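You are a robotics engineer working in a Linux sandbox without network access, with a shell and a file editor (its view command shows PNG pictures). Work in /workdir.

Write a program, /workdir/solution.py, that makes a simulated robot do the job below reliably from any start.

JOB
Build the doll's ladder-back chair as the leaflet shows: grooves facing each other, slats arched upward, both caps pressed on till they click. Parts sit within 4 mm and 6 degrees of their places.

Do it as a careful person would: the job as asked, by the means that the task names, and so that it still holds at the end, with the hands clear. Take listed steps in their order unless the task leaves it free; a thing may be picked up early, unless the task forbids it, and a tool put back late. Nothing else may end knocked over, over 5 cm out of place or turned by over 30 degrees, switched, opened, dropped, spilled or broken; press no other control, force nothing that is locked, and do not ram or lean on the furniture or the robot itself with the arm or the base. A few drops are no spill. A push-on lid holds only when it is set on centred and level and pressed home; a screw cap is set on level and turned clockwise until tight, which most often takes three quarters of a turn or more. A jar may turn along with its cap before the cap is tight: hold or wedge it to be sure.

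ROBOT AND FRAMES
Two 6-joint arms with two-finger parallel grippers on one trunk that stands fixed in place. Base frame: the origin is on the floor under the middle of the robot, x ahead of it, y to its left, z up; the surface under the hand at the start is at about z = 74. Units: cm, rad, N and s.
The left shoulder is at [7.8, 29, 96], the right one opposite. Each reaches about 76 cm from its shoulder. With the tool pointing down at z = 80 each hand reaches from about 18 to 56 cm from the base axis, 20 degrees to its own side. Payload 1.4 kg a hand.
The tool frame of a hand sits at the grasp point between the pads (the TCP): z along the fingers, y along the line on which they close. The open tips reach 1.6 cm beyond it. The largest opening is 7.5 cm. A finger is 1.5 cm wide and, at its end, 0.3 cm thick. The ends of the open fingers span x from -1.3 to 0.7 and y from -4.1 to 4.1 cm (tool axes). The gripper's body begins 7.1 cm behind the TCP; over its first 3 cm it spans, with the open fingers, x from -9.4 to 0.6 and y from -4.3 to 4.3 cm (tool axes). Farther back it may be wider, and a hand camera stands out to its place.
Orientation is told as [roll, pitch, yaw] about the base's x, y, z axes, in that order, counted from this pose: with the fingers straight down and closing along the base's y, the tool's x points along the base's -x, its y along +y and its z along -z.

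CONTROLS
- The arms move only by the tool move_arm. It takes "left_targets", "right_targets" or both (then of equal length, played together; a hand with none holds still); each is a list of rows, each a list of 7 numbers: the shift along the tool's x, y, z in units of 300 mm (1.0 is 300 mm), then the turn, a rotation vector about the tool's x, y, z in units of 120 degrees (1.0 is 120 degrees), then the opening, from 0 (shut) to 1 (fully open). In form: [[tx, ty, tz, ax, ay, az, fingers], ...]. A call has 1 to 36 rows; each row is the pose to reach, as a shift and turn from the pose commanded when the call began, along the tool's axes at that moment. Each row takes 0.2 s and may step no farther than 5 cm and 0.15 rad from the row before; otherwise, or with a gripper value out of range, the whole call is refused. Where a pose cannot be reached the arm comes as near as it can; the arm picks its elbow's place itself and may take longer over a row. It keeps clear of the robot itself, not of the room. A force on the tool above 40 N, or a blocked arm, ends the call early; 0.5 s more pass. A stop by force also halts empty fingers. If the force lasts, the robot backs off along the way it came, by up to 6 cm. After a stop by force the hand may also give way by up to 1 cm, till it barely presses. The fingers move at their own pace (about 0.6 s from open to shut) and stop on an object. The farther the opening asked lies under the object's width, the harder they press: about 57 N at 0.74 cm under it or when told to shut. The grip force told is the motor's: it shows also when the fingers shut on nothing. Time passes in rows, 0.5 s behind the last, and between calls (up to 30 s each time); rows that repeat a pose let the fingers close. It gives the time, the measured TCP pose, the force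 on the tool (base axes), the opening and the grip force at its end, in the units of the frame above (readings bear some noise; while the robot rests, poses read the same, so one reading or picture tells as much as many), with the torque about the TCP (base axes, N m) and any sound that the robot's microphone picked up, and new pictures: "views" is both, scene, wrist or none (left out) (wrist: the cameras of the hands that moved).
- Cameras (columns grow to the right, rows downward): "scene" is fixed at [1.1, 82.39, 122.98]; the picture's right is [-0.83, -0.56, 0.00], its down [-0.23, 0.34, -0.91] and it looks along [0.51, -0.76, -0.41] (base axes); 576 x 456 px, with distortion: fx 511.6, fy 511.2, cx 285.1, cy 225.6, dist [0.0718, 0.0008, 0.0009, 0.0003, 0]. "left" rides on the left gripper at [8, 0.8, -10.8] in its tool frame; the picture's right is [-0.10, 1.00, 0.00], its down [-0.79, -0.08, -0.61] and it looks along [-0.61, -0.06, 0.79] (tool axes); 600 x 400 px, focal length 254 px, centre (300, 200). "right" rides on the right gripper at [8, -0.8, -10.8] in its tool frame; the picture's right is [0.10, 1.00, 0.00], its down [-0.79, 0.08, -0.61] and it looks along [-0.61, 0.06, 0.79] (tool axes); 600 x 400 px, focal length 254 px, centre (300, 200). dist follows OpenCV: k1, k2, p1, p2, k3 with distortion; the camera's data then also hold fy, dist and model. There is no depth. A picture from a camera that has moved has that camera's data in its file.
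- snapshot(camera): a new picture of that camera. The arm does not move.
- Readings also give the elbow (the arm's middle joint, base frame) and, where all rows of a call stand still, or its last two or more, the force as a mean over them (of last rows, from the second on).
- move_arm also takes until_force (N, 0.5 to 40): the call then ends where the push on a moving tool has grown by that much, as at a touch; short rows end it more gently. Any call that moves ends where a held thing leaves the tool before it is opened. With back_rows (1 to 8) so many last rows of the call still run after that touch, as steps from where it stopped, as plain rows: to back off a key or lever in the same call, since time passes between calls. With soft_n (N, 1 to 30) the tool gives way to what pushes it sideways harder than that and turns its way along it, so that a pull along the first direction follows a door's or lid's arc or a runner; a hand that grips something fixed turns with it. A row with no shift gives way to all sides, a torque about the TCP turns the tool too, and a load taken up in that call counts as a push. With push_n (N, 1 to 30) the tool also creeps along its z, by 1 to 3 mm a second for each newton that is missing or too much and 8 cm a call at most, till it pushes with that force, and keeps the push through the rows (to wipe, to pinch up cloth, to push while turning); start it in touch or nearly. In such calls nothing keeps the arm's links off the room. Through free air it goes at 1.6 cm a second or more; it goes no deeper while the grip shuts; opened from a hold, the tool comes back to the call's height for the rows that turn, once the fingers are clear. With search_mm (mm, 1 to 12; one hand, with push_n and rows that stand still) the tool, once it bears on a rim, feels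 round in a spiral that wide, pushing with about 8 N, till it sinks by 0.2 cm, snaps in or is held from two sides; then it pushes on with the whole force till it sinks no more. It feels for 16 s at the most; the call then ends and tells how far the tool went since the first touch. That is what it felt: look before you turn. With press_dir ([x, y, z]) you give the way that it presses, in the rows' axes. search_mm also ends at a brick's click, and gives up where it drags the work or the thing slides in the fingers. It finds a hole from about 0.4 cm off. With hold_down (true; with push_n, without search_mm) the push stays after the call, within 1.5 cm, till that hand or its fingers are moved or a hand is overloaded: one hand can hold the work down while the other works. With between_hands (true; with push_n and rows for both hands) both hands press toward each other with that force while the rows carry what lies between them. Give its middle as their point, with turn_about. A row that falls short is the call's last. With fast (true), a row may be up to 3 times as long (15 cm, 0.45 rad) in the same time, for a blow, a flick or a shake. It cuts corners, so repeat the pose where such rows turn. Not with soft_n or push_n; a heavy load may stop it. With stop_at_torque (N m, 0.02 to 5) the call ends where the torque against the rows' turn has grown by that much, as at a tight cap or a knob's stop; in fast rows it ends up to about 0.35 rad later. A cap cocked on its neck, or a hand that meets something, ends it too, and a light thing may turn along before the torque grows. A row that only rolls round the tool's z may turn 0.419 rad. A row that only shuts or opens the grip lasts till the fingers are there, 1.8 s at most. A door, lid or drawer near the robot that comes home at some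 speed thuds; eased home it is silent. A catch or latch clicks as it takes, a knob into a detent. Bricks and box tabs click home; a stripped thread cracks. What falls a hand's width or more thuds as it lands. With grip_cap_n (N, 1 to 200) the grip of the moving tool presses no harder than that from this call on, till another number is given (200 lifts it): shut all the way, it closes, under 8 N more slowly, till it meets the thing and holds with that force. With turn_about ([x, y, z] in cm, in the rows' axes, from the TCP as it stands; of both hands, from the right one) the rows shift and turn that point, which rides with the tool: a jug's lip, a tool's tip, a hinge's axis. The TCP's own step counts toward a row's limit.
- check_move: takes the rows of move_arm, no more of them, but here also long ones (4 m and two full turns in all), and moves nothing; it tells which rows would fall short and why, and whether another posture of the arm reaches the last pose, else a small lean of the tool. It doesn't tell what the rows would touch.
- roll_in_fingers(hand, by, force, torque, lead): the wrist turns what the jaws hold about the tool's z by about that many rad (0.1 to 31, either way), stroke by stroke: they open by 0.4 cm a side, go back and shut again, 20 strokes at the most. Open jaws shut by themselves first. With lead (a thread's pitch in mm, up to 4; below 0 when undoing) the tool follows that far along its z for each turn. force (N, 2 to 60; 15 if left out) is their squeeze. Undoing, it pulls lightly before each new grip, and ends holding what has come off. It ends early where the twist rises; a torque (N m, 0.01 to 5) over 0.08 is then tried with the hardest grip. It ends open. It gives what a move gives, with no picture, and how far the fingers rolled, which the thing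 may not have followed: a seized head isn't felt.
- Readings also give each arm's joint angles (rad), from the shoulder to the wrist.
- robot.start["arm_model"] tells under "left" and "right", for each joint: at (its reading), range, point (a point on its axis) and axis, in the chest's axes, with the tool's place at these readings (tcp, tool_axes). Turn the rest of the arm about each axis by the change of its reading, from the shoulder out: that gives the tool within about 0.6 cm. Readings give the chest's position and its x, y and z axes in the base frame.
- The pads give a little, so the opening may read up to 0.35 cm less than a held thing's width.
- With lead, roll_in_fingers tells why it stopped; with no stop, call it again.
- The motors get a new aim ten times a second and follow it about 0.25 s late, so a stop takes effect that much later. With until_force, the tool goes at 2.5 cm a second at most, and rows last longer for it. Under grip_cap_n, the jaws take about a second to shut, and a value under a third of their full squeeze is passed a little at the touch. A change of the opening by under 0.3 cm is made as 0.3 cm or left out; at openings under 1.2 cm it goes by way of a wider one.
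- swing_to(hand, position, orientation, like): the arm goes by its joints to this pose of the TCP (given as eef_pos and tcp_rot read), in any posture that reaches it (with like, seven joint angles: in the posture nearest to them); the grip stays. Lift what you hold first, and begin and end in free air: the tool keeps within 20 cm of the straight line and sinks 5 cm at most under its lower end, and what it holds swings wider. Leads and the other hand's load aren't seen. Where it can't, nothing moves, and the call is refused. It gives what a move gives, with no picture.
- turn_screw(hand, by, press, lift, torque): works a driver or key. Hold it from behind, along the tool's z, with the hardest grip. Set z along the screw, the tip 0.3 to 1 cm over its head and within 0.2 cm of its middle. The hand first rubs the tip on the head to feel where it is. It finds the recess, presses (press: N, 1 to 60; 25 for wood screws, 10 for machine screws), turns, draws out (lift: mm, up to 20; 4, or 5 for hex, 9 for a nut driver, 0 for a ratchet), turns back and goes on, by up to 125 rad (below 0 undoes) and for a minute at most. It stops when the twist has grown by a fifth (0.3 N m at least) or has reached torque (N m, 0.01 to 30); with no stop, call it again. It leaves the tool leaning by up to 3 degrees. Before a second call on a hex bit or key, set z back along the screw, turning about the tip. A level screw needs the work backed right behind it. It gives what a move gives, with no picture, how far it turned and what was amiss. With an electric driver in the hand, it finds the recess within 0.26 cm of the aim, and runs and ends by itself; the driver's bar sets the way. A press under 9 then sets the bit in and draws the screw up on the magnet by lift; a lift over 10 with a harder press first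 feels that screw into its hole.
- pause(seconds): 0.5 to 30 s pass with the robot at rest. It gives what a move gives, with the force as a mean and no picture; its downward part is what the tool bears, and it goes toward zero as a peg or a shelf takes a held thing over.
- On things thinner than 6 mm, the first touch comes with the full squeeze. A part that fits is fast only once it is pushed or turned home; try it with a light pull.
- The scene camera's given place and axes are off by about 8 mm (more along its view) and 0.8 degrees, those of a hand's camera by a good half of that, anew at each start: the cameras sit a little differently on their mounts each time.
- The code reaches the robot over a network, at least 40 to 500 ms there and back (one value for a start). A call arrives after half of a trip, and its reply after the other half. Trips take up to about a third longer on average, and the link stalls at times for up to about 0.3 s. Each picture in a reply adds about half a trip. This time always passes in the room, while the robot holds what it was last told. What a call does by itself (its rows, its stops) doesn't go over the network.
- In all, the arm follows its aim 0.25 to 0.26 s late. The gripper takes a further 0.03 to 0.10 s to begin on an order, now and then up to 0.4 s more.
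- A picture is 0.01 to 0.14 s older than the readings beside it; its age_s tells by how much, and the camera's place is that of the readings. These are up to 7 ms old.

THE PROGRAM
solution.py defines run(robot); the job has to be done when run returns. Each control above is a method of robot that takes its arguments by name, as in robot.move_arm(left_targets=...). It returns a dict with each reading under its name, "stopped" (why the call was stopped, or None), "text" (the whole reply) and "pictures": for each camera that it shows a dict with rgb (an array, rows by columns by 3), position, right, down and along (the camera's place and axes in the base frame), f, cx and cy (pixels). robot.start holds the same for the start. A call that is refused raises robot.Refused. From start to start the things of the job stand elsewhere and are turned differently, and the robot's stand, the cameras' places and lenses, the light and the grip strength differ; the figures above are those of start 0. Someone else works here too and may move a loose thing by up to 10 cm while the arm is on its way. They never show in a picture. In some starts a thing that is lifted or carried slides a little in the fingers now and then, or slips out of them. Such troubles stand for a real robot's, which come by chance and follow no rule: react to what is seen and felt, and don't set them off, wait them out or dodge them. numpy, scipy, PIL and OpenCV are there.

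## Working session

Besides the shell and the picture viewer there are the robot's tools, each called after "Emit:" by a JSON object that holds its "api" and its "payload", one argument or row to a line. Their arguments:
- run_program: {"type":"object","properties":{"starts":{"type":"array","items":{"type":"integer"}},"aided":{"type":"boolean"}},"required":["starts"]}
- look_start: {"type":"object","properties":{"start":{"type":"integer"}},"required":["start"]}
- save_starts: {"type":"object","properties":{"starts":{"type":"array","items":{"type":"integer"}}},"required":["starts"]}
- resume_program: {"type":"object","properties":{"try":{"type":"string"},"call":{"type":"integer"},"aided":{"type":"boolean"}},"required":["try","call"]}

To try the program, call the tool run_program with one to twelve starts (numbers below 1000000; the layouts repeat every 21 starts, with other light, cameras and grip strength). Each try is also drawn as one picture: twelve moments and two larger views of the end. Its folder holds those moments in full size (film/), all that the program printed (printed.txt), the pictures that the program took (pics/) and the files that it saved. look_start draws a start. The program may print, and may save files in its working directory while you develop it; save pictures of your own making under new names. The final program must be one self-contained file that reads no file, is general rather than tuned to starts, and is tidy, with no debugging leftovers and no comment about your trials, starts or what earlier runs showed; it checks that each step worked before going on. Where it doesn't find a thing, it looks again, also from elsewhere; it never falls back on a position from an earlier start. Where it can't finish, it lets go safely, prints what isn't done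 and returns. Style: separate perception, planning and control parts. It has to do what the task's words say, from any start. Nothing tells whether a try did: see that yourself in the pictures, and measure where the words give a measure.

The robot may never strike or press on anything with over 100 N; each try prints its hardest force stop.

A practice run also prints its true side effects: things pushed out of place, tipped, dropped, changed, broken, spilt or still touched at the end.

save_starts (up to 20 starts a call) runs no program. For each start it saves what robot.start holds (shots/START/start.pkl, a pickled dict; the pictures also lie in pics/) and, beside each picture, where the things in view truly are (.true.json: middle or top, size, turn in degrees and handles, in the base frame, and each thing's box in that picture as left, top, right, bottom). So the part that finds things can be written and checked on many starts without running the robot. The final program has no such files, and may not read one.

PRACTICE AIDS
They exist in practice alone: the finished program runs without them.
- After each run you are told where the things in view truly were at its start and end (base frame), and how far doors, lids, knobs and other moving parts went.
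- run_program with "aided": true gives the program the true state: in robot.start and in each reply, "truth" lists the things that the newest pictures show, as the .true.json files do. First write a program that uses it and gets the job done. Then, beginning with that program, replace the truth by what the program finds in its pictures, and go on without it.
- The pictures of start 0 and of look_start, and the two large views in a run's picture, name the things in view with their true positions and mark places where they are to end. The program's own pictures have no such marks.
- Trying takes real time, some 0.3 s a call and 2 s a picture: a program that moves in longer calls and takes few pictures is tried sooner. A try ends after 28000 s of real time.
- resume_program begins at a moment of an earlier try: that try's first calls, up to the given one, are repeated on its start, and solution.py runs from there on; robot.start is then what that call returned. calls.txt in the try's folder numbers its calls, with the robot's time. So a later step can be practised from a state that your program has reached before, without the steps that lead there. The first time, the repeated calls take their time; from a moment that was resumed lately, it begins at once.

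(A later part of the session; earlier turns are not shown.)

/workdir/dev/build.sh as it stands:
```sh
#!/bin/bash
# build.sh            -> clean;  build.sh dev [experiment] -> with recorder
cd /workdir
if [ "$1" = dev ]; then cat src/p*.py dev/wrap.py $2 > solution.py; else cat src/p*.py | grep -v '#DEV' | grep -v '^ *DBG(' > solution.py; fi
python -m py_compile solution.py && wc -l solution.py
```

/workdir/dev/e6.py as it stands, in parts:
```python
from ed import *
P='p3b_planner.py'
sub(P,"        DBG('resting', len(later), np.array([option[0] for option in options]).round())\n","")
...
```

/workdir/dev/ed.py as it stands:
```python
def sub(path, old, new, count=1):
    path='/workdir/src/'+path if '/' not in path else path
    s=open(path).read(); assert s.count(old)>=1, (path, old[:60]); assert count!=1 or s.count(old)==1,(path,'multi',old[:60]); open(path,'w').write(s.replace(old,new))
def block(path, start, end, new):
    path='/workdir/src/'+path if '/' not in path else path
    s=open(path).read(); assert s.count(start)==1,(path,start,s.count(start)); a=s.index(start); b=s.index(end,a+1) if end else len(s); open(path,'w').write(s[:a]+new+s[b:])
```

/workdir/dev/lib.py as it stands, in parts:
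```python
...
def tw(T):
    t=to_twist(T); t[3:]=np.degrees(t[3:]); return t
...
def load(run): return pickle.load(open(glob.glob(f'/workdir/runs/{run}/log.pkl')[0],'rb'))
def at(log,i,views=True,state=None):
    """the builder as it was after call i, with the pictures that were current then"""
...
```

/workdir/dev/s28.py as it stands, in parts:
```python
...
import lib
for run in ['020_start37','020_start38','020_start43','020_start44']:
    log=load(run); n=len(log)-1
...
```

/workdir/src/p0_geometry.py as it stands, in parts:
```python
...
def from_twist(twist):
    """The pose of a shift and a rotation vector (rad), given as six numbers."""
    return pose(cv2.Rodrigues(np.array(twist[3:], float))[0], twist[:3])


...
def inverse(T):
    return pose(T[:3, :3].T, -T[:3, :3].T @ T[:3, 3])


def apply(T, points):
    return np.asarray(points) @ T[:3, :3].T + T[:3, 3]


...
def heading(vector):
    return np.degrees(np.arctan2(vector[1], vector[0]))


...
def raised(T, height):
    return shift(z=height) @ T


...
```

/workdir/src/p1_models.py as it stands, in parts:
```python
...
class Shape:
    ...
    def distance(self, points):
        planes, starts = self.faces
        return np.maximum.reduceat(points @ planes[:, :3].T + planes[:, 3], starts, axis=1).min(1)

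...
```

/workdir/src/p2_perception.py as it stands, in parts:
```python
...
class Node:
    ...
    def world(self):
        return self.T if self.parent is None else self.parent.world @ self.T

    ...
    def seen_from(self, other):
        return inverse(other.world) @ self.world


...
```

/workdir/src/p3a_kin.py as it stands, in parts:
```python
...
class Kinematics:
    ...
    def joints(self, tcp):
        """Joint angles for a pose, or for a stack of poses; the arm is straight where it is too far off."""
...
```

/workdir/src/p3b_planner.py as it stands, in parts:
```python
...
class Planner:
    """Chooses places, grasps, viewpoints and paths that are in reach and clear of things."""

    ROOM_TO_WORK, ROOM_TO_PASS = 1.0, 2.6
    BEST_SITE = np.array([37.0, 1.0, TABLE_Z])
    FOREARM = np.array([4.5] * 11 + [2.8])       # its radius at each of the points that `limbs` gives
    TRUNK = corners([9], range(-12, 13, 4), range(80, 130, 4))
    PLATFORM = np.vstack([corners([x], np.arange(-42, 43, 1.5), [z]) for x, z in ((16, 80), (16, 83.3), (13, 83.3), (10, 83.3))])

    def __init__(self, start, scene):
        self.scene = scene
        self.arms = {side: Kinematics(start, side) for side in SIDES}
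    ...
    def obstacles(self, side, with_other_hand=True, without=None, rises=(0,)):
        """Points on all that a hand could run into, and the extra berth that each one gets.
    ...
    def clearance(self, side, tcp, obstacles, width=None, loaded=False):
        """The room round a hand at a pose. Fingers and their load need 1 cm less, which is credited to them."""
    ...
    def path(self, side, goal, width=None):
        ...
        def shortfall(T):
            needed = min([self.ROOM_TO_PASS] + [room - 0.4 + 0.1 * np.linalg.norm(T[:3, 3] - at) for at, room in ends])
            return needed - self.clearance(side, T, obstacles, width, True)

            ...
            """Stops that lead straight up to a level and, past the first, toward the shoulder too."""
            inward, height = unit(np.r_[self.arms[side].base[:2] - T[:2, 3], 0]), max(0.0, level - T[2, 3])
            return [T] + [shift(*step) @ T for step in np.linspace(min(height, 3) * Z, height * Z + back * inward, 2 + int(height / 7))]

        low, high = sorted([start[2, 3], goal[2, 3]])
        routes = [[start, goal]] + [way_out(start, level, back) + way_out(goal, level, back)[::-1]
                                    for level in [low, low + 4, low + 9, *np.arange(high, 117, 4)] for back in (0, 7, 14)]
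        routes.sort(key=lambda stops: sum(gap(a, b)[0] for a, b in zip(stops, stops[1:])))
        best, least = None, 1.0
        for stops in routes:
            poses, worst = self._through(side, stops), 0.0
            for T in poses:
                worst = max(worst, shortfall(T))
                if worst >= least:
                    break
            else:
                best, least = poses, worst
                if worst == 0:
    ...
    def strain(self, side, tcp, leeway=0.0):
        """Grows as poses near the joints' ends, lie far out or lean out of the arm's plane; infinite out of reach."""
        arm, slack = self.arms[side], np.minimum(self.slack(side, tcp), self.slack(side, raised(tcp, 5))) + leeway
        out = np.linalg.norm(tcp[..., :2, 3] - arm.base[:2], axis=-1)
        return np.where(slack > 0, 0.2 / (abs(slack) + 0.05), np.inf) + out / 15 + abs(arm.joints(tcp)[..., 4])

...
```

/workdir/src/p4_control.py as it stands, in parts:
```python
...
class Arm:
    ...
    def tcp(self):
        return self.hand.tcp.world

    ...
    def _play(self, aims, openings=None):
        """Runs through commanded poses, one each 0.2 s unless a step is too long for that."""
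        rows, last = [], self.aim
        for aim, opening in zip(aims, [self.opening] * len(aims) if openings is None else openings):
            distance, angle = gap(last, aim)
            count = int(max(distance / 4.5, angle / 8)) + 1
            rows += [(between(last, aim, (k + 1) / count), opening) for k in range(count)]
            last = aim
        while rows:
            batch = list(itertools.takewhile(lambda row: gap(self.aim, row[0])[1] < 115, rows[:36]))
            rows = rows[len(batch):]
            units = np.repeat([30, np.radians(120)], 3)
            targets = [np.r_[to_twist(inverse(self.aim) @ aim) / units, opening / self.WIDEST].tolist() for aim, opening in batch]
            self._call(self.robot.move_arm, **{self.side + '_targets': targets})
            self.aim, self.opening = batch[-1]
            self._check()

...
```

```bash
cd /workdir/dev && export OMP_NUM_THREADS=1 OPENBLAS_NUM_THREADS=1 && cat > s31.py <<'E'
from lib import *
log=load('020_start43')
print([t for t in log[3]['r']['truth'] if 'groove' in t['name']][0])
for i in (3,4,7,9,19,20,22,24):
    print(i,[[np.round(v,1).tolist() for k,v in t.items() if k not in ('name','box','handles') and not isinstance(v,(str,dict))][:3] for t in log[i]['r']['truth'] if 'groove' in t['name']])
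b=at(log,19,False); P=b.planner; print([ (p.centre, heading(p.world[:3,2])) for p in b.scene.posts])
b0=b; s='right'; aim=b.arms[s].aim; rows=np.array(log[20]['kw'][s+'_targets']); err=b.scene.hands[s].tcp.seen_from(b.scene.hands[s].read)
for r in rows[8:]:
    T=aim@from_twist(r[:6]*np.repeat([30,np.radians(120)],3))@err; print(T[:3,3],round(r[6]*7.5,1),round(P.clearance(s,T,P.obstacles(s),r[6]*7.5),1))
print(P.arms[s].joints(aim), b.arms[s].lead)
E
python s31.py; head -20 ../runs/020_start43/dbg.txt | cut -c1-150
```

```text
{'name': 'grooved post', 'centre': [58.6, 20.3, 82.6], 'size': [1.5, 1.5, 15.7], 'yaw': -168.0, 'tilt': 0, 'foot_top_z': [74.8, 90.5]}
3 [[[58.6, 20.3, 82.6], [1.5, 1.5, 15.7], -168.0], [[54.5, -28.4, 82.6], [1.5, 1.5, 15.7], 173.0]]
4 [[[58.6, 20.3, 82.6], [1.5, 1.5, 15.7], -168.0], [[54.5, -28.4, 82.6], [1.5, 1.5, 15.7], 173.0]]
7 [[[58.6, 20.3, 82.6], [1.5, 1.5, 15.7], -168.0], [[54.5, -28.4, 82.6], [1.5, 1.5, 15.7], 173.0]]
9 [[[58.6, 20.3, 82.6], [1.5, 1.5, 15.7], -168.0], [[54.5, -28.4, 82.6], [1.5, 1.5, 15.7], 173.0]]
19 [[[58.6, 20.3, 82.6], [1.5, 1.5, 15.7], -168.0], [[54.5, -28.4, 82.6], [1.5, 1.5, 15.7], 173.0]]
20 [[[58.6, 20.3, 82.6], [1.5, 1.5, 15.7], -168.0], [[55.1, -29.2, 82.7], [1.5, 1.5, 15.7], 172.0]]
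22 [[[58.6, 20.3, 82.6], [1.5, 1.5, 15.7], -168.0], [[55.1, -29.2, 82.7], [1.5, 1.5, 15.7], 172.0]]
24 [[[58.6, 20.3, 82.6], [1.5, 1.5, 15.7], -168.0], [[55.1, -29.2, 82.7], [1.5, 1.5, 15.7], 172.0]]
[(array([ 54.21, -28.32,  82.72]), np.float64(-118.57037043463464)), (array([58.3 , 20.44, 82.7 ]), np.float64(-120.4675792308521))]
[ 46.05 -15.81  85.46] 7.5 4.0
[ 46.36 -17.63  85.34] 7.5 4.0
[ 46.6  -19.44  85.24] 7.5 4.0
[ 46.76 -21.24  85.13] 7.5 3.9
[ 46.85 -23.03  85.03] 7.5 2.9
[ 46.87 -24.8   84.94] 7.5 1.9
[ 46.83 -26.56  84.84] 7.5 2.3
[ 46.72 -28.3   84.75] 7.5 2.7
[ 46.54 -30.02  84.67] 7.5 3.0
[ 46.31 -31.73  84.58] 7.5 3.2
[ 46.01 -33.41  84.5 ] 7.5 3.3
[ 46.01 -33.41  83.5 ] 7.5 2.9
[ 46.04 -33.41  81.99] 7.5 1.9
[ 45.99 -33.41  80.5 ] 7.5 1.1
[ 45.99 -33.41  80.5 ] 7.5 1.1
[ 0.62  0.64  1.17 -2.02  0.58  1.23] [-0.    0.01 -0.   -0.    0.01 -0.  ]
[4]    try board 0.86 0.73 [51.08 25.29 75.29] 0.0
[4] find board True [51.08 25.29 75.29] -77.49 0.0
[4]    try board 0.87 0.74 [ 47.88 -33.34  75.29] 0.0
[4] find board True [ 47.88 -33.34  75.29] -96.88 0.0
[4]    try frame 0.64 0.69 [55.47 -8.64 78.25] 0.0
[4] find frame True [55.47 -8.64 78.25] 168.96 0.0
[4]    try cap 0.93 0.72 [48.38 21.98 76.02] 0.0
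[4] find cap True [48.38 21.98 76.02] -0.26 0.0
[4]    try cap 0.9 0.82 [ 37.18 -41.31  76.02] 0.0
[4] find cap True [ 37.18 -41.31  76.02] 0.87 0.0
[4]    try pad 0 0.42 [54.21 -7.7  83.12] 4.98
[4]    try pad 0 0.42 [54.24 -7.71 83.12] 5.0
[4]    try pad 0.85 0.68 [ 46.31 -33.62  75.64] 0.0
[4] find pad True [ 46.31 -33.62  75.64] 6.77 0.0
[4] shove right [0.85 3.26 9.68] 119.97 [37.  1.]
[7] approach frame [-1.32 -0.5  -1.52  1.4   0.25 -0.98] frR82 poR85 boR83
[9] approach frame [-0.07 -0.01 -0.21 -0.07 -0.21 -0.05] frR80 poR84 boR83
[11] grip 2.09 [-0.7  0.2  1.1]
[19] pad right [ -0.55   0.     2.76   0.   160.     0.  ] 0.0
[22] approach pad [-0.77  0.4  -1.78 -1.47  0.22 -0.9 ] poR66 boR83 paR71 boR74
```

```bash
cd /workdir/dev && export OMP_NUM_THREADS=1 OPENBLAS_NUM_THREADS=1 && grep -n -A22 "def palm\|def finger\|def hand_" ../src/p1_models.py | head -70; cat > s31.py <<'E'
from lib import *
log=load('020_start43')
b=at(log,19,False); P=b.planner; post=b.scene.posts[0]
s='right'; aim=b.arms[s].aim; rows=np.array(log[20]['kw'][s+'_targets']); H=b.scene.hands[s]; err=H.tcp.seen_from(H.read)
print('err',tw(err)); b2=at(log,24,False); H2=b2.scene.hands[s]; print('err later',tw(H2.tcp.seen_from(H2.read)), b2.scene.pad.centre, [t['centre'] for t in log[24]['r']['truth'] if 'pad' in t['name']])
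pts=apply(post.world,post.shape.skin)
for r in rows:
    T=aim@from_twist(r[:6]*np.repeat([30,np.radians(120)],3))@err
    loc=apply(inverse(T),pts); d=H.palm.shape.distance(loc); k=d.argmin()
    print(T[:3,3],P.arms[s].joints(T),round(d[k],1),loc[k],pts[k])
for i in (18,20,21,23): print(log[i]['r']['right_eef_pos'],log[i]['r']['right_joint angles'],log[i]['r']['time_s'], P.arms[s].joints(log[i]['state']['arms'][s][0]))
E
python s31.py
```

```text
216:def finger_shape(m):
217-    """The finger on the side m of the tool's y, with its pad at y = 0."""
218-    shape = Shape()
219-    front = np.array([(0.62, 0.26, 1.6), (0.72, 0.41, 0.3), (0.72, 0.67, -1.18), (0.75, 2.19, -4.84)]) * (1, m, 1)
220-    back = np.array([(0.6, 0, 1.6), (-0.57, 0, 1.58), (-2.59, 0, -1.11), (-3.83, 0, -3.14)])
221-    shape.line(*front[::-1], *back)
222-    shape.solid(np.vstack([front[:3], front[:3] * (1, 0, 1), back[:3], back[:3] + 0.26 * m * Y]))
223-    shape.solid(np.vstack([front[2:], front[2:] * (1, 0, 1), back[2:], back[2:] + 0.5 * m * Y,
224-                           corners((-7.0, 0.7), (0, 2.5 * m), [-7.0]), [(0.7, 2.5 * m, -5.8)]]))
225-    return shape
226-
227-
228:def palm_shape(camera):
229-    """The gripper's body with the wrist, the camera and its stalk."""
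230-    shape = Shape(0.3)
231-    shape.solid(corners((-9.4, 0.6), (-4.3, 4.3), (-10.2, -7.0)))
232-    shape.solid(corners((-7.0, 0.7), (-3.5, 3.5), (-7.0, -6.0)))
233-    shape.solid(np.vstack([circle(4.0, z, 8) for z in (-21, -10)]) - 4.4 * X)
234-    lens = apply(camera, corners((-1.2, 1.2), (-1.2, 1.2), (-2.2, 0.6)))
235-    shape.solid(lens)
236-    shape.solid(np.vstack([corners(*[(c - 0.6, c + 0.6) for c in end]) for end in ((-1.5, 0, -13), lens.mean(0))]))
237-    return shape
err [ 0.61  0.48 -0.45 -2.1  -1.01  4.03]
err later [ 0.71  0.5  -0.2  -2.48  1.76  1.94] [ 46.39 -33.35  75.64] [[47.0, -33.7, 75.7]]
[40.67 -1.39 86.61] [ 0.56  0.67  1.17 -1.99  0.59  1.15] 10.8 [ 24.87  -7.43 -13.64] [ 53.57 -27.5   83.17]
[41.64 -3.15 86.44] [ 0.52  0.66  1.19 -2.01  0.56  1.1 ] 8.9 [ 21.69  -8.96 -13.65] [ 53.57 -27.5   85.22]
[42.52 -4.92 86.27] [ 0.48  0.64  1.22 -2.04  0.53  1.04] 7.1 [ 18.45 -10.15 -13.76] [ 53.57 -27.51  87.27]
[43.31 -6.72 86.12] [ 0.45  0.63  1.24 -2.06  0.51  0.99] 8.1 [ 16.3  -10.89 -15.  ] [ 53.39 -28.97  89.67]
[44.02 -8.53 85.97] [ 0.41  0.62  1.26 -2.08  0.48  0.94] 9.2 [ 14.04 -11.8  -13.52] [ 53.39 -28.97  89.67]
[ 44.65 -10.34  85.83] [ 0.37  0.61  1.29 -2.1   0.45  0.88] 9.6 [ 10.22 -13.68 -11.47] [ 55.03 -27.68  89.67]
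[ 45.2  -12.16  85.7 ] [ 0.34  0.59  1.31 -2.12  0.43  0.83] 8.1 [  8.14 -12.39 -10.08] [ 53.57 -27.51  89.67]
[ 45.67 -13.99  85.57] [ 0.3   0.58  1.33 -2.14  0.4   0.78] 7.9 [  5.84 -12.24  -8.83] [ 53.57 -27.51  89.67]
[ 46.05 -15.81  85.46] [ 0.26  0.57  1.36 -2.16  0.37  0.72] 7.5 [  3.61 -11.8   -7.67] [ 53.57 -27.51  89.67]
[ 46.36 -17.63  85.34] [ 0.23  0.56  1.38 -2.18  0.34  0.67] 6.8 [  1.46 -11.07  -6.6 ] [ 53.57 -27.51  89.67]
[ 46.6  -19.44  85.24] [ 0.19  0.54  1.4  -2.2   0.31  0.62] 5.8 [ -0.56 -10.07  -5.62] [ 53.57 -27.51  89.67]
[ 46.76 -21.24  85.13] [ 0.15  0.53  1.42 -2.23  0.29  0.56] 4.5 [-2.44 -8.82 -4.75] [ 53.57 -27.51  89.67]
[ 46.85 -23.03  85.03] [ 0.12  0.52  1.45 -2.25  0.26  0.51] 3.0 [-4.14 -7.32 -3.99] [ 53.57 -27.51  89.67]
[ 46.87 -24.8   84.94] [ 0.08  0.51  1.47 -2.27  0.23  0.46] 2.5 [-5.36 -5.98 -3.48] [ 53.51 -27.98  89.67]
[ 46.83 -26.56  84.84] [ 0.05  0.5   1.49 -2.29  0.2   0.4 ] 2.3 [-7.21 -4.56 -3.72] [ 53.96 -28.3   90.57]
[ 46.72 -28.3   84.75] [ 0.01  0.49  1.51 -2.31  0.17  0.35] 2.7 [-8.31 -2.52 -3.28] [ 53.96 -28.3   90.57]
[ 46.54 -30.02  84.67] [-0.03  0.47  1.53 -2.33  0.14  0.3 ] 3.0 [-9.16 -0.35 -2.97] [ 53.96 -28.3   90.57]
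[ 46.31 -31.73  84.58] [-0.06  0.46  1.55 -2.35  0.11  0.25] 3.2 [-9.73  1.92 -2.79] [ 53.96 -28.3   90.57]
[ 46.01 -33.41  84.5 ] [-0.1   0.45  1.57 -2.37  0.08  0.19] 3.3 [-10.02   4.26  -2.74] [ 53.96 -28.3   90.57]
[ 46.01 -33.41  83.5 ] [-0.1   0.47  1.59 -2.4   0.08  0.19] 2.9 [-9.46  3.66 -3.06] [ 53.39 -28.97  89.67]
[ 46.04 -33.41  81.99] [-0.1   0.5   1.62 -2.46  0.08  0.19] 1.9 [-10.86   4.3   -5.11] [ 53.96 -28.3   90.57]
[ 45.99 -33.41  80.5 ] [-0.1   0.53  1.64 -2.51  0.08  0.19] 1.1 [-10.5    3.69  -5.88] [ 53.39 -28.97  89.67]
[ 45.99 -33.41  80.5 ] [-0.1   0.53  1.64 -2.51  0.08  0.19] 1.1 [-10.5    3.69  -5.88] [ 53.39 -28.97  89.67]
[39.75, 1.19, 86.91] [0.625, 0.656, 0.0, 1.419, 0.871, 1.0, -1.229] 62.4 [ 0.62  0.64  1.17 -2.02  0.58  1.23]
[47.07, -33.61, 80.93] [-0.079, 0.55, 0.0, 1.826, 0.421, 1.525, -0.253] 69.0 [-0.08  0.56  1.59 -2.49  0.04  0.25]
[46.7, -33.35, 80.0] [-0.077, 0.541, 0.0, 1.89, 0.34, 1.52, -0.237] 71.4 [-0.08  0.55  1.66 -2.57  0.05  0.23]
[46.71, -33.79, 78.03] [-0.079, 0.585, 0.0, 1.915, 0.265, 1.548, -0.22] 74.6 [-0.08  0.59  1.69 -2.65  0.03  0.22]
```

```bash
cd /workdir/dev && export OMP_NUM_THREADS=1 OPENBLAS_NUM_THREADS=1 && python - <<'E'
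from ed import *
sub('p3b_planner.py','ROOM_TO_WORK, ROOM_TO_PASS = 1.0, 2.6','ROOM_TO_WORK, ROOM_TO_PASS = 1.0, 3.0')
sub('p3b_planner.py','''            needed = min([self.ROOM_TO_PASS] + [room - 0.4 + 0.1 * np.linalg.norm(T[:3, 3] - at) for at, room in ends])
''','''            needed = min([self.ROOM_TO_PASS] + [room - 0.4 + np.linalg.norm((T[:3, 3] - at) * (0.35, 0.35, 0.1)) for at, room in ends])
''')
sub('p3b_planner.py','best, least = None, 1.0\n','best, least = None, 1.3\n')
sub('p3b_planner.py','''                    if all(self.strain(side, tcp) < np.inf for tcp in way) \\
                            and self.clearance(side, raised(way[0], 1), obstacles, grasp.opening) > 0.9:
                        left_over = abs(whole - angle)
                        options.append((cost + 5 * (left_over > 0) + left_over / 20, side, grasp, angle))
                        break
''','''                    if all(self.strain(side, tcp) < np.inf for tcp in way):
                        room = min(self.clearance(side, raised(tcp, 1), obstacles, grasp.opening) for tcp in way)
                        left_over, tight = abs(whole - angle), max(0, self.ROOM_TO_PASS - room)
                        if room > self.ROOM_TO_WORK:
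                            options.append((cost + 5 * (left_over > 0) + left_over / 20 + 4 * tight, side, grasp, angle))
                            break
''')
E
./build.sh dev; (python fake.py 46 47 48 2>&1 | tail -12 | cut -c1-150) & (python fake.py 3 15 20 2>&1 | tail -12| cut -c1-150); wait; ls ../shots | tr '\n' ' '
```

```text
2404 solution.py
Traceback (most recent call last):
  File "/workdir/dev/fake.py", line 37, in <module>
    b,R=setup(s); notes=[]
        ~~~~~^^^
  File "/workdir/dev/fake.py", line 21, in setup
    st=pickle.load(open(f'../shots/{s}/start.pkl','rb')); R=Fake(st); R.hold={}; b=Builder(R); sc=b.scene; th=truth_of(s)
                   ~~~~^^^^^^^^^^^^^^^^^^^^^^^^^^^^^^^^
FileNotFoundError: [Errno 2] No such file or directory: '../shots/46/start.pkl'
3 ValueError('need at least one array to concatenate') build work fit_cap take pick approach lies_otherwise find _sightings hstack cpu 69 rows 1263 ca
15 ValueError('need at least one array to concatenate') build work fit_cap take pick approach lies_otherwise find _sightings hstack cpu 39 rows 1136 c
20 ValueError('need at least one array to concatenate') build work fit_cap take pick approach lies_otherwise find _sightings hstack cpu 45 rows 1209 c
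0 1 10 11 12 13 14 15 16 17 18 19 2 20 3 4 5 6 7 8 9 
```

```bash
cd /workdir/dev && cat fake.py; cat ../src/p2b_scene.py
```

```text
from lib import *
import lib, traceback
def truth_of(s):
    th=[]
    for f in glob.glob(f'/workdir/shots/{s}/pics/*.true.json'):
        for t in json.load(open(f))['things']:
            if not any(u['name']==t['name'] and np.linalg.norm(np.subtract(u['centre'],t['centre']))<.5 for u in th): th.append(t)
    return th
class Fake:
    def __init__(s,start): s.start=start; s.r=dict(start); s.r['stopped']=None; s.r['text']='heard: snap'; s.rows=0; s.calls=0
    def move_arm(s,**kw):
        h=[h for h in SIDES if h+'_targets' in kw][0]; rows=np.array(kw[h+'_targets']); assert len(rows)<=36
        T0=last=read_pose(s.r,h); s.rows+=len(rows); s.calls+=1
        for row in rows:
            T=T0@from_twist(row[:6]*np.repeat([30,np.radians(120)],3)); d,a=gap(last,T); assert d<5 and a<8.59,(d,a); last=T; assert 0<=row[6]<=1
        s.r=dict(s.r); s.r[h+'_eef_pos']=T[:3,3]; s.r[h+'_tcp_rot']=Rotation.from_matrix((T@FINGERS_DOWN)[:3,:3]).as_euler('xyz'); s.r[h+'_width']=max(row[6]*7.5,s.hold.get(h,0))
        if row[6]>0: s.hold.pop(h,0)
        return s.r
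    hold={}
def setup(s):
    st=pickle.load(open(f'../shots/{s}/start.pkl','rb')); R=Fake(st); R.hold={}; b=Builder(R); sc=b.scene; th=truth_of(s)
    P=lambda t: shift(*t['centre'][:2],t['foot_top_z'][0])@turn(Z,t['yaw'])
    get=lambda n: sorted([t for t in th if n in t['name']],key=lambda t:-t['centre'][1])
    for n,things in (('frame',[sc.frame]),('pad',[sc.pad]),('cap',sc.caps),('board',sc.boards)):
        for x,t in zip(things,get(n)): sc.put(x,None,P(t),spread())
    for p in sc.posts+sc.slats: p.known=True
    for x in sc.things:
        if not x.known: print('  no truth for',x.kind); sc.put(x,None,shift(29,47,74),spread())
    b.gauge=lambda a:0; b.look=lambda *a,**k: set(); sc.calibrate=lambda:0; sc.report=['aaa99']; sc.choose=lambda t,o:(sc.put(t,*o[0]) or 1,0)
    for a in b.arms.values():
        def grip(w,a=a,g=a.grip): R.hold[a.side]=w-.08; return g(w)
        a.grip=grip
    return b,R
if __name__=='__main__':
    v='-v' in sys.argv; lib.SKEW=float(os.environ.get('SKEW',20))
    for s in [int(a) for a in sys.argv[1:] if a!='-v']:
        b,R=setup(s); notes=[]
        lib.DBG=(lambda *a: print(*a)) if v else (lambda *a: notes.append(a[0][:4]+':'+a[1][0]) if a[0] in('post','slat','cap','pad','shove') else notes.append('%.1f'%a[1]) if a[0]=='slid' else notes.append('<%s>'%a[3].replace('far ','').replace('off ','').replace('seat ','')) if a[0]=='view' else notes.append('HO') if a[0]=='hand over' else 0)
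        lib.Builder=lambda r: b; t=time.time()
        try: run(R); res='ok'
        except Exception as e: res=repr(e)+' '+' '.join(x.name for x in traceback.extract_tb(e.__traceback__)[2:])
        lib.Builder=Builder
        print(s,res,'cpu %.0f rows %d calls %d'%(time.time()-t,R.rows,R.calls),*notes,flush=True)


# One way in which a kind of thing can rest, and how its tint then stands out. `probes` are pairs of points
# inside and outside it, tried at each of `yaws` every `step` cm; `rests` are the poses that look alike to them.
Pattern = namedtuple('Pattern', 'tint probes yaws step rests doubt')


def border_probes(long, wide, z, margin, count):
    """Pairs of points just inside and just outside a level rectangle."""
    pairs = []
    for m, along in itertools.product((-1, 1), np.linspace(-0.7, 0.7, count)):
        pairs.append([(m * (long + out), along * wide, z) for out in (-margin, margin)])
        pairs.append([(along * long, m * (wide + out), z) for out in (-margin, margin)])
    return np.array(pairs)


def strip_probes(middle, aside, beyond):
    """Pairs of points on the middle line of a strip, and beside it or beyond its ends."""
    pairs = [(point, point + m * aside) for point in middle for m in (-1, 1)]
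    return np.array(pairs + [(middle[0], middle[0] - beyond), (middle[-1], middle[-1] + beyond)])


def turned(step, rest=np.eye(4), span=360):
    return [turn(Z, yaw) @ rest for yaw in range(0, span, step)]


def post_pattern(slope, doubt):
    """A post that lies, or leans on something, with either end down."""
    axis = shift(z=POST_HALF + 7 * np.sin(np.radians(slope))) @ turn(Y, 90 - slope)
    rests = [axis @ turn(X, flip) @ shift(z=-PIN_TOP / 2) @ roll for flip in (0, 180) for roll in turned(90)]
    probes = apply(axis, strip_probes(np.linspace(-6.5, 6.5, 8)[:, None] * Z, 1.9 * Y, 2.5 * Z))
    return Pattern('wood', probes, range(0, 360 if slope else 180, 6), 0.7, rests, doubt)


def patterns_for(kind):
    askew = spread(0.5, 0.5, 0.4, 7, 7, 7)
    if kind == 'board':
        return [Pattern('board', border_probes(12.25, 12.25, BOARD_TOP, 1.6, 5), range(0, 90, 6), 1.2, turned(90), flat(1, 4))]
    if kind == 'frame':
        return [Pattern('wood', border_probes(4.7, 4.7, SEAT_Z, 1.4, 4), range(0, 90, 15), 1.0, turned(30), flat(1.6, 9))]
    if kind == 'pad':
        return [Pattern('pad', border_probes(PAD_X, PAD_Y, 1.3, 1.0, 3), range(0, 180, 15), 0.8, turned(45, span=180), flat(0.7, 12))]
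    if kind == 'cap':
        rests = [np.eye(4)] + turned(45, shift(-1.25, 0, COLLAR_RADIUS) @ turn(Y, 86))
        return [Pattern('wood', np.stack([circle(0.3, 1.2, 10), circle(2.0, 1.2, 10)], 1), [0], 0.4, rests, flat(0.5, 15))]
    if kind == 'post':
        return [post_pattern(slope, askew) for slope in (0, 12, 25, 38, 52)]
    xs = np.linspace(-3.3, 3.3, 7)
    middle, lying = np.c_[xs, 0 * xs, slat_band(xs).mean(0)], shift(0, -1.8, 0.2) @ turn(X, -90)
    return [Pattern('wood', strip_probes(apply(rest, middle), 1.3 * rest[:3, 2], 1.4 * X), range(0, span, 12), 0.5, [rest], askew)
            for rest, span in ((lying, 360), (np.eye(4), 180))]


class Scene(Tracker):
    """The things of the job: where they are, and how to find them when they are not known."""

    def __init__(self, start):
        super().__init__(start)
        post, slat, cap = post_shape(), slat_shape(), CapShape()
        racks = [(-5, y) for y in (7, 0, -7)]
        self.frame, self.pad = self._new('frame', frame_shape()), self._new('pad', pad_shape())
        self.posts = [self._new('post', post) for _ in range(2)]
        self.slats = [self._new('slat', slat) for _ in racks]
        self.caps = [self._new('cap', cap) for _ in range(2)]
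        self.boards = [self._new('board', board_shape((6, 6), racks)), self._new('board', board_shape((-6, 6), []))]
        self.holders = {'post': [(board, shift(x, 6, BOARD_TOP) @ turn(Z, -90)) for board, x in zip(self.boards[::-1], (-6, 6))],
                        'slat': [(self.boards[0], shift(*rack, BOARD_TOP)) for rack in racks]}
        for part, holder in zip(self.posts + self.slats, self.holders['post'] + self.holders['slat']):
            part.parent, part.T = holder
            self.loosen(part, spread(0.04, 0.04, 0.03, 1 if part.kind == 'slat' else 0.3, 0.3, 0.7))
        self.decoys = []        # places that looked like a part from afar but not from close by

    def _new(self, kind, shape):
        self.things.append(self.add(Node(kind, shape=shape), spread()))
        return self.things[-1]

    def known(self):
        return [thing for thing in self.things if thing.known]

    def family(self, head):
        """A thing and all that rides on it."""
        return [thing for thing in self.things if head in thing.lineage]

    def fitted(self, parts):
        """Those of the parts that are in the chair, the lowest first."""
        return sorted((part for part in parts if self.frame in part.lineage), key=lambda part: part.position[2])

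    def forget(self, head):
        for thing in self.family(head):
            thing.known = False
            self.doubted.discard(thing)
        head.parent, head.T = None, head.world

    @staticmethod
    @contextmanager
    def ignoring(part):
        """Leaves a part out of looking and planning for a while."""
        part.known = False
        try:
            yield
        finally:
            part.known = True

    def distrust(self, part):
        """Notes that a loose part was not to be had where it seemed to be."""
        if not part.held:
            self.decoys.append(part.centre)
            self.forget(part)

    def ground(self, points):
        """The height of the table or board under each point."""
        height = np.full(np.shape(points)[:-1], TABLE_Z)
        for board in self.boards:
            if board.known:
                over = (np.abs(apply(inverse(board.world), points)[..., :2]) < (12, 12.5)).all(-1)
                height = np.where(over, TABLE_Z + BOARD_TOP, height)
        return height

    def vacant(self, part, places):
        """Those of the places (host and pose in it) that no other part of this kind takes up."""
        others = [thing for thing in self.known() if thing.kind == part.kind and thing is not part]
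        return [(host, T) for host, T in places
                if host.known and not any(other.parent is host and gap(other.T, T)[0] < 2.5 for other in others)]

    def places(self, part):
        """Where a part may go in the chair as it stands: pairs of a host and a pose in it."""
        if part.kind == 'post':
            places = self.vacant(part, [(self.frame, socket) for socket in SOCKETS])
        elif part.kind == 'cap':
            places = self.vacant(part, [(post, T) for post in self.fitted(self.posts) for T in turned(20, ON_PIN)])
        else:
            place = RUNGS[(self.fitted(self.slats) + [part]).index(part)] if part.kind == 'slat' else SEAT
            places = [(self.frame, place @ way) for way in EITHER_WAY]
        if self.fitted([part]):
            return [min(places, key=lambda place: np.dot(gap(place[0].world @ place[1], part.world), (100, 1)))]
        return places

    def misfit(self, part):
        """How far, and by what angle, a part in the chair is from its place."""
        (host, place), centre = self.places(part)[0], part.shape.centre
        T = inverse(place) @ part.seen_from(host)
        return np.linalg.norm(apply(T, centre) - centre), tilt(T) if part.kind == 'cap' else gap(T, np.eye(4))[1]

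    def in_grooves(self, slat):
        """The poses at which a slat could have come to rest between the posts."""
        (frame, lowest), doubt = self.places(slat)[0], spread(0.1, 0.1, 0.3, 1, 1.5, 1)
        return [(frame, raised(lowest, height), doubt) for height in np.arange(0, GROOVES_TOP[2, 3] - lowest[2, 3] - 0.4, 0.7)]

    def in_seat(self):
        """The poses at which the pad could have come to rest: flat in the recess, or with one edge on its rim."""
        options = [(self.frame, SEAT, spread(0.04, 0.04, 0.02, 0.3, 0.3, 0.5))]
        for way, overlap in itertools.product((X, -X, Y, -Y), (0.2, 0.6, 1.1)):
            half = abs(way) @ (PAD_X, PAD_Y, 0)
            slope = turn(np.cross(way, Z), np.degrees((SEAT_Z - RECESS_Z) / (2 * half - overlap)))
            doubt = spread(*0.04 + 0.15 * abs(way[:2]), 0.02, 0.4, 0.4, 1.0)
            options.append((self.frame, SEAT @ shift(*overlap * way) @ about(-half * way, slope), doubt))
        return options

    def _niches(self, part):
        """The holders, and the places in the chair, that a lost part could have fallen into."""
        holders = [(host, T @ roll, spread(0.6, 0.15, 0.4, 5, 7, 4)) for host, T in self.vacant(part, self.holders.get(part.kind, []))
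                   for roll in turned(90 if part.kind == 'post' else 360)]
        if not self.frame.known or part.kind == 'board':
            return holders
        if part.kind == 'slat':
            return holders + (self.in_grooves(part) if len(self.fitted(self.posts)) == 2 else [])
        if part.kind == 'pad':
            return self.in_seat()
        places = dict(self.places(part)).items() if part.kind == 'cap' else self.places(part)
        return holders + [(host, T, spread(0.1, 0.1, 0.4, 3, 3, 3)) for host, T in places]

    def _unexplained(self, view):
        """The pixels that show neither a hand nor a thing that is known."""
        mask = np.zeros(view.image.shape[:2], np.uint8)
        to_camera = inverse(view.camera.world)
        for node in self.blockers():
            for solid in node.shape.solids if node.kind != 'board' else ():
                points = apply(node.world, solid)
                if apply(to_camera, points)[:, 2].min() > 1:
                    cv2.fillConvexPoly(mask, cv2.convexHull(view.project(points)[0].round().astype(np.int32)), 1)
        return cv2.dilate(mask, np.ones((5, 5))) == 0

    def _spots(self, thing, step, within):
        """Points on all that a thing could rest on, up to some distance from where it was last."""
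        spots = corners(np.arange(26, 68, step), np.arange(-62, 62, step), [TABLE_Z])
        spots = spots[np.linalg.norm(spots[:, :2] - thing.centre[:2], axis=1) < within]
        spots[:, 2] = self.ground(spots)
        spots = spots[(spots[:, 0] < LEAFLET_X) | (spots[:, 2] > TABLE_Z) | (abs(spots[:, 1]) > LEAFLET_Y)]
        if thing.kind == 'board':
            return spots[spots[:, 2] == TABLE_Z]
        on_seat = (np.linalg.norm(spots - self.frame.position, axis=1) < 5) & self.frame.known
        return np.vstack([spots, spots[on_seat] + (SEAT_Z + RECESS_Z) / 2 * Z])

    def _sightings(self, views, pattern, spots):
        """The spots at which a pattern stands out in the views, each with how clearly."""
        tints = {view: np.where(self._unexplained(view), view.tints[pattern.tint], np.nan) for view in views}

        def contrasts(view, points):
            pixels, shown = view.project(points)
            values = np.where(shown, tints[view][view.index(pixels)], np.nan)
            return np.tanh(1.5 * (values[..., 0] - values[..., 1]))

        scores = []
        for yaw in pattern.yaws:
            contrast = np.hstack([contrasts(view, spots[:, None, None] + apply(turn(Z, yaw), pattern.probes)) for view in views])
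            scores.append(np.nansum(contrast, 1) / np.maximum(np.isfinite(contrast).sum(1) + 1, 0.7 * len(pattern.probes)))
        scores, sightings = np.array(scores), []
        while scores.size and scores.max() > 0.3 and len(sightings) < 8:
            k, best = np.unravel_index(scores.argmax(), scores.shape)
            close = np.linalg.norm(spots - spots[best], axis=1) < np.abs(pattern.probes[..., :2]).max()
            close &= spots[:, 2] == spots[best, 2]
            middle = spots[close & (scores[k] > 0.95 * scores[k, best])].mean(0)
            sightings.append((scores[k, best], shift(*middle[:2], spots[best, 2]) @ turn(Z, pattern.yaws[k])))
            scores[:, close] = 0
        return sightings

    def choose(self, thing, options):
        """Fits a thing from each of some supposed places (arguments of `put`) and keeps the best. Gives its match."""
        before, views, family, outcomes = self.save(), list(self.views.values()), self.family(thing), []
        for number, option in enumerate(options):
            self.restore(before)
            self.put(thing, *option)
            for member in family:
                member.known = True
            for view in sorted(views, key=lambda view: np.linalg.norm(view.camera.position - thing.position)):
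                self.fit([view], family)
            outcomes.append((self.evidence(views, family), -number, self.save()))
        _, number, state = max(outcomes)
        self.restore(state)
        matches = [self.match([view], member) for view in views for member in family]
        matches = [match for match in matches if match is not None]
        return (np.mean(matches) + min(matches)) / 2 if matches else 0.0, -number

    def gauge(self, part):
        """Finds how a part sits in the fingers, however far it may have slid down in them."""
        tool, before = part.parent, self.save()
        outcomes = []
        for drop in np.arange(0, self.overhang(part), 0.9):
            self.restore(before)
            part.T = inverse(tool.world) @ raised(part.world, -drop)
            self.jolt(part, 4)
            self.fit(self.views.values(), [part])
            outcomes.append(((self.match(self.views.values(), part) or 0.0) + 0.04 * (drop == 0), -drop, self.save()))
        DBG('gauge', np.array([outcome[0] for outcome in outcomes]))
        self.restore(max(outcomes)[2] if max(outcomes)[0] > self.SURE_MATCH else before)

    @staticmethod
    def overhang(part):
        """How far a held part could slide down before it left the fingers."""
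        return max(part.vertices[:, 2].max() - apply(part.parent.world, 1.6 * Z)[2], 0.5)

    def bite(self, slat):
        """How deep the ends of a slat reach into the grooves, at the least."""
        ends = apply(slat.world, [(m * SLAT_OUTER, 0, SLAT_HEIGHT / 2) for m in (-1, 1)])
        return min(POST_HALF - apply(inverse(post.world), ends)[:, 0].min() for post in self.posts)

    def _rest_at(self, thing, T, pattern):
        """Tries each way of resting at a place, and again round the best one. Gives the match."""
        match, number = self.choose(thing, [(None, T @ rest, pattern.doubt, T) for rest in pattern.rests])
        if match > self.FAIR_MATCH / 2:
            T = thing.world @ inverse(pattern.rests[number])
            match, _ = self.choose(thing, [(None, T @ rest, pattern.doubt, T) for rest in pattern.rests])
        return match

    def _buried(self, thing):
        """The share of a thing that would lie inside other things than those which hold it."""
        points = apply(thing.world, (thing.shape.skin + thing.shape.centre) / 2)
        others = [other for other in self.known() if other.lineage[-1] is not thing.lineage[-1]]
        return sum((other.shape.distance(apply(inverse(other.world), points)) < -0.1).mean() for other in others)

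    def find(self, thing, within=np.inf, least=Tracker.SURE_MATCH):
        """Looks for a thing in the current views, up to some distance from where it was last."""
        self.forget(thing)
        before, outcomes = self.save(), [(least, self.save())]
        views = list(self.views.values())
        groups = [[view] for view in views] if thing.kind in ('board', 'frame') else [views]
        sightings = [(score, T, pattern) for pattern in patterns_for(thing.kind) for group in groups
                     for score, T in self._sightings(group, pattern, self._spots(thing, pattern.step, within))]
        for score, T, pattern in [(0, None, None)] + sorted(sightings, key=lambda sighting: -sighting[0])[:8]:
            self.restore(before)
            if pattern:
                match = self._rest_at(thing, T, pattern)
            else:
                match = self.choose(thing, self._niches(thing))[0] if self._niches(thing) else 0.0
            match -= 0.5 * self._buried(thing) + 0.1 * any(np.linalg.norm(thing.centre - decoy) < 2 for decoy in self.decoys)
            if match > 0.3: DBG('   try', thing.kind, score, match, thing.centre, tilt(thing.world))  #DEV
            outcomes.append((match, self.save()))
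            if match > self.CLEAR_MATCH:
                break
        self.restore(max(outcomes, key=lambda outcome: outcome[0])[1])
        return thing.known

    def lies_otherwise(self, part):
        """Whether another way of resting at the same spot explains the views better."""
        if part.parent or part in (self.frame, self.pad):
            return False
        before, needed = self.save(), self.evidence(self.views.values(), [part]) + self.TELLING_EVIDENCE / 2
        better = self.find(part, 3) and self.evidence(self.views.values(), [part]) > needed
        self.restore(before)
        return better
```

```bash
cd /workdir/dev && export OMP_NUM_THREADS=1 OPENBLAS_NUM_THREADS=1 && sed -i 's/sc.calibrate=lambda:0;/sc.calibrate=lambda:0; sc.lies_otherwise=lambda p:False;/' fake.py && (python fake.py 4 5 6 2>&1 | tail -12 | cut -c1-130) & (cd /workdir/dev; export OMP_NUM_THREADS=1 OPENBLAS_NUM_THREADS=1; sleep 1; python fake.py 3 15 20 2>&1 | tail -12| cut -c1-130); wait
```

```text
The chair is built.
3 ok cpu 113 rows 1838 calls 189 shov:l shov:l post:r <23 -46 1.0> post:l <26 10 1.0> slat:l <23 35 1.0> 5.8 <23 12 0.8> slat:l <2
The chair is built.
15 ok cpu 94 rows 1661 calls 176 shov:l post:r <23 -45 1.0> post:l <29 -2 1.0> slat:l <23 35 1.0> 5.8 <23 -0 0.8> slat:l <23 35 1.
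The chair is built.
20 ok cpu 90 rows 1775 calls 179 shov:l post:r <23 -46 1.0> post:l <26 10 1.0> slat:l <23 35 1.0> 5.8 <23 12 0.8> slat:l <23 35 1.
The chair is built.
4 ok cpu 126 rows 1735 calls 177 shov:l post:r <23 -46 1.0> post:l <26 11 1.0> slat:l <23 35 1.0> 5.8 <26 -0 1.0> slat:l <23 35 1.
The chair is built.
5 ok cpu 94 rows 1744 calls 176 shov:l post:r <23 -46 1.0> post:l <26 10 1.0> slat:l <23 35 1.0> 5.8 <26 -0 1.0> slat:l <23 35 1.0
The chair is built.
6 ok cpu 97 rows 1670 calls 176 shov:l post:r <23 -45 1.0> post:l <26 11 1.0> slat:l <23 35 1.0> 5.8 <26 -0 1.0> slat:l <23 35 1.0
```

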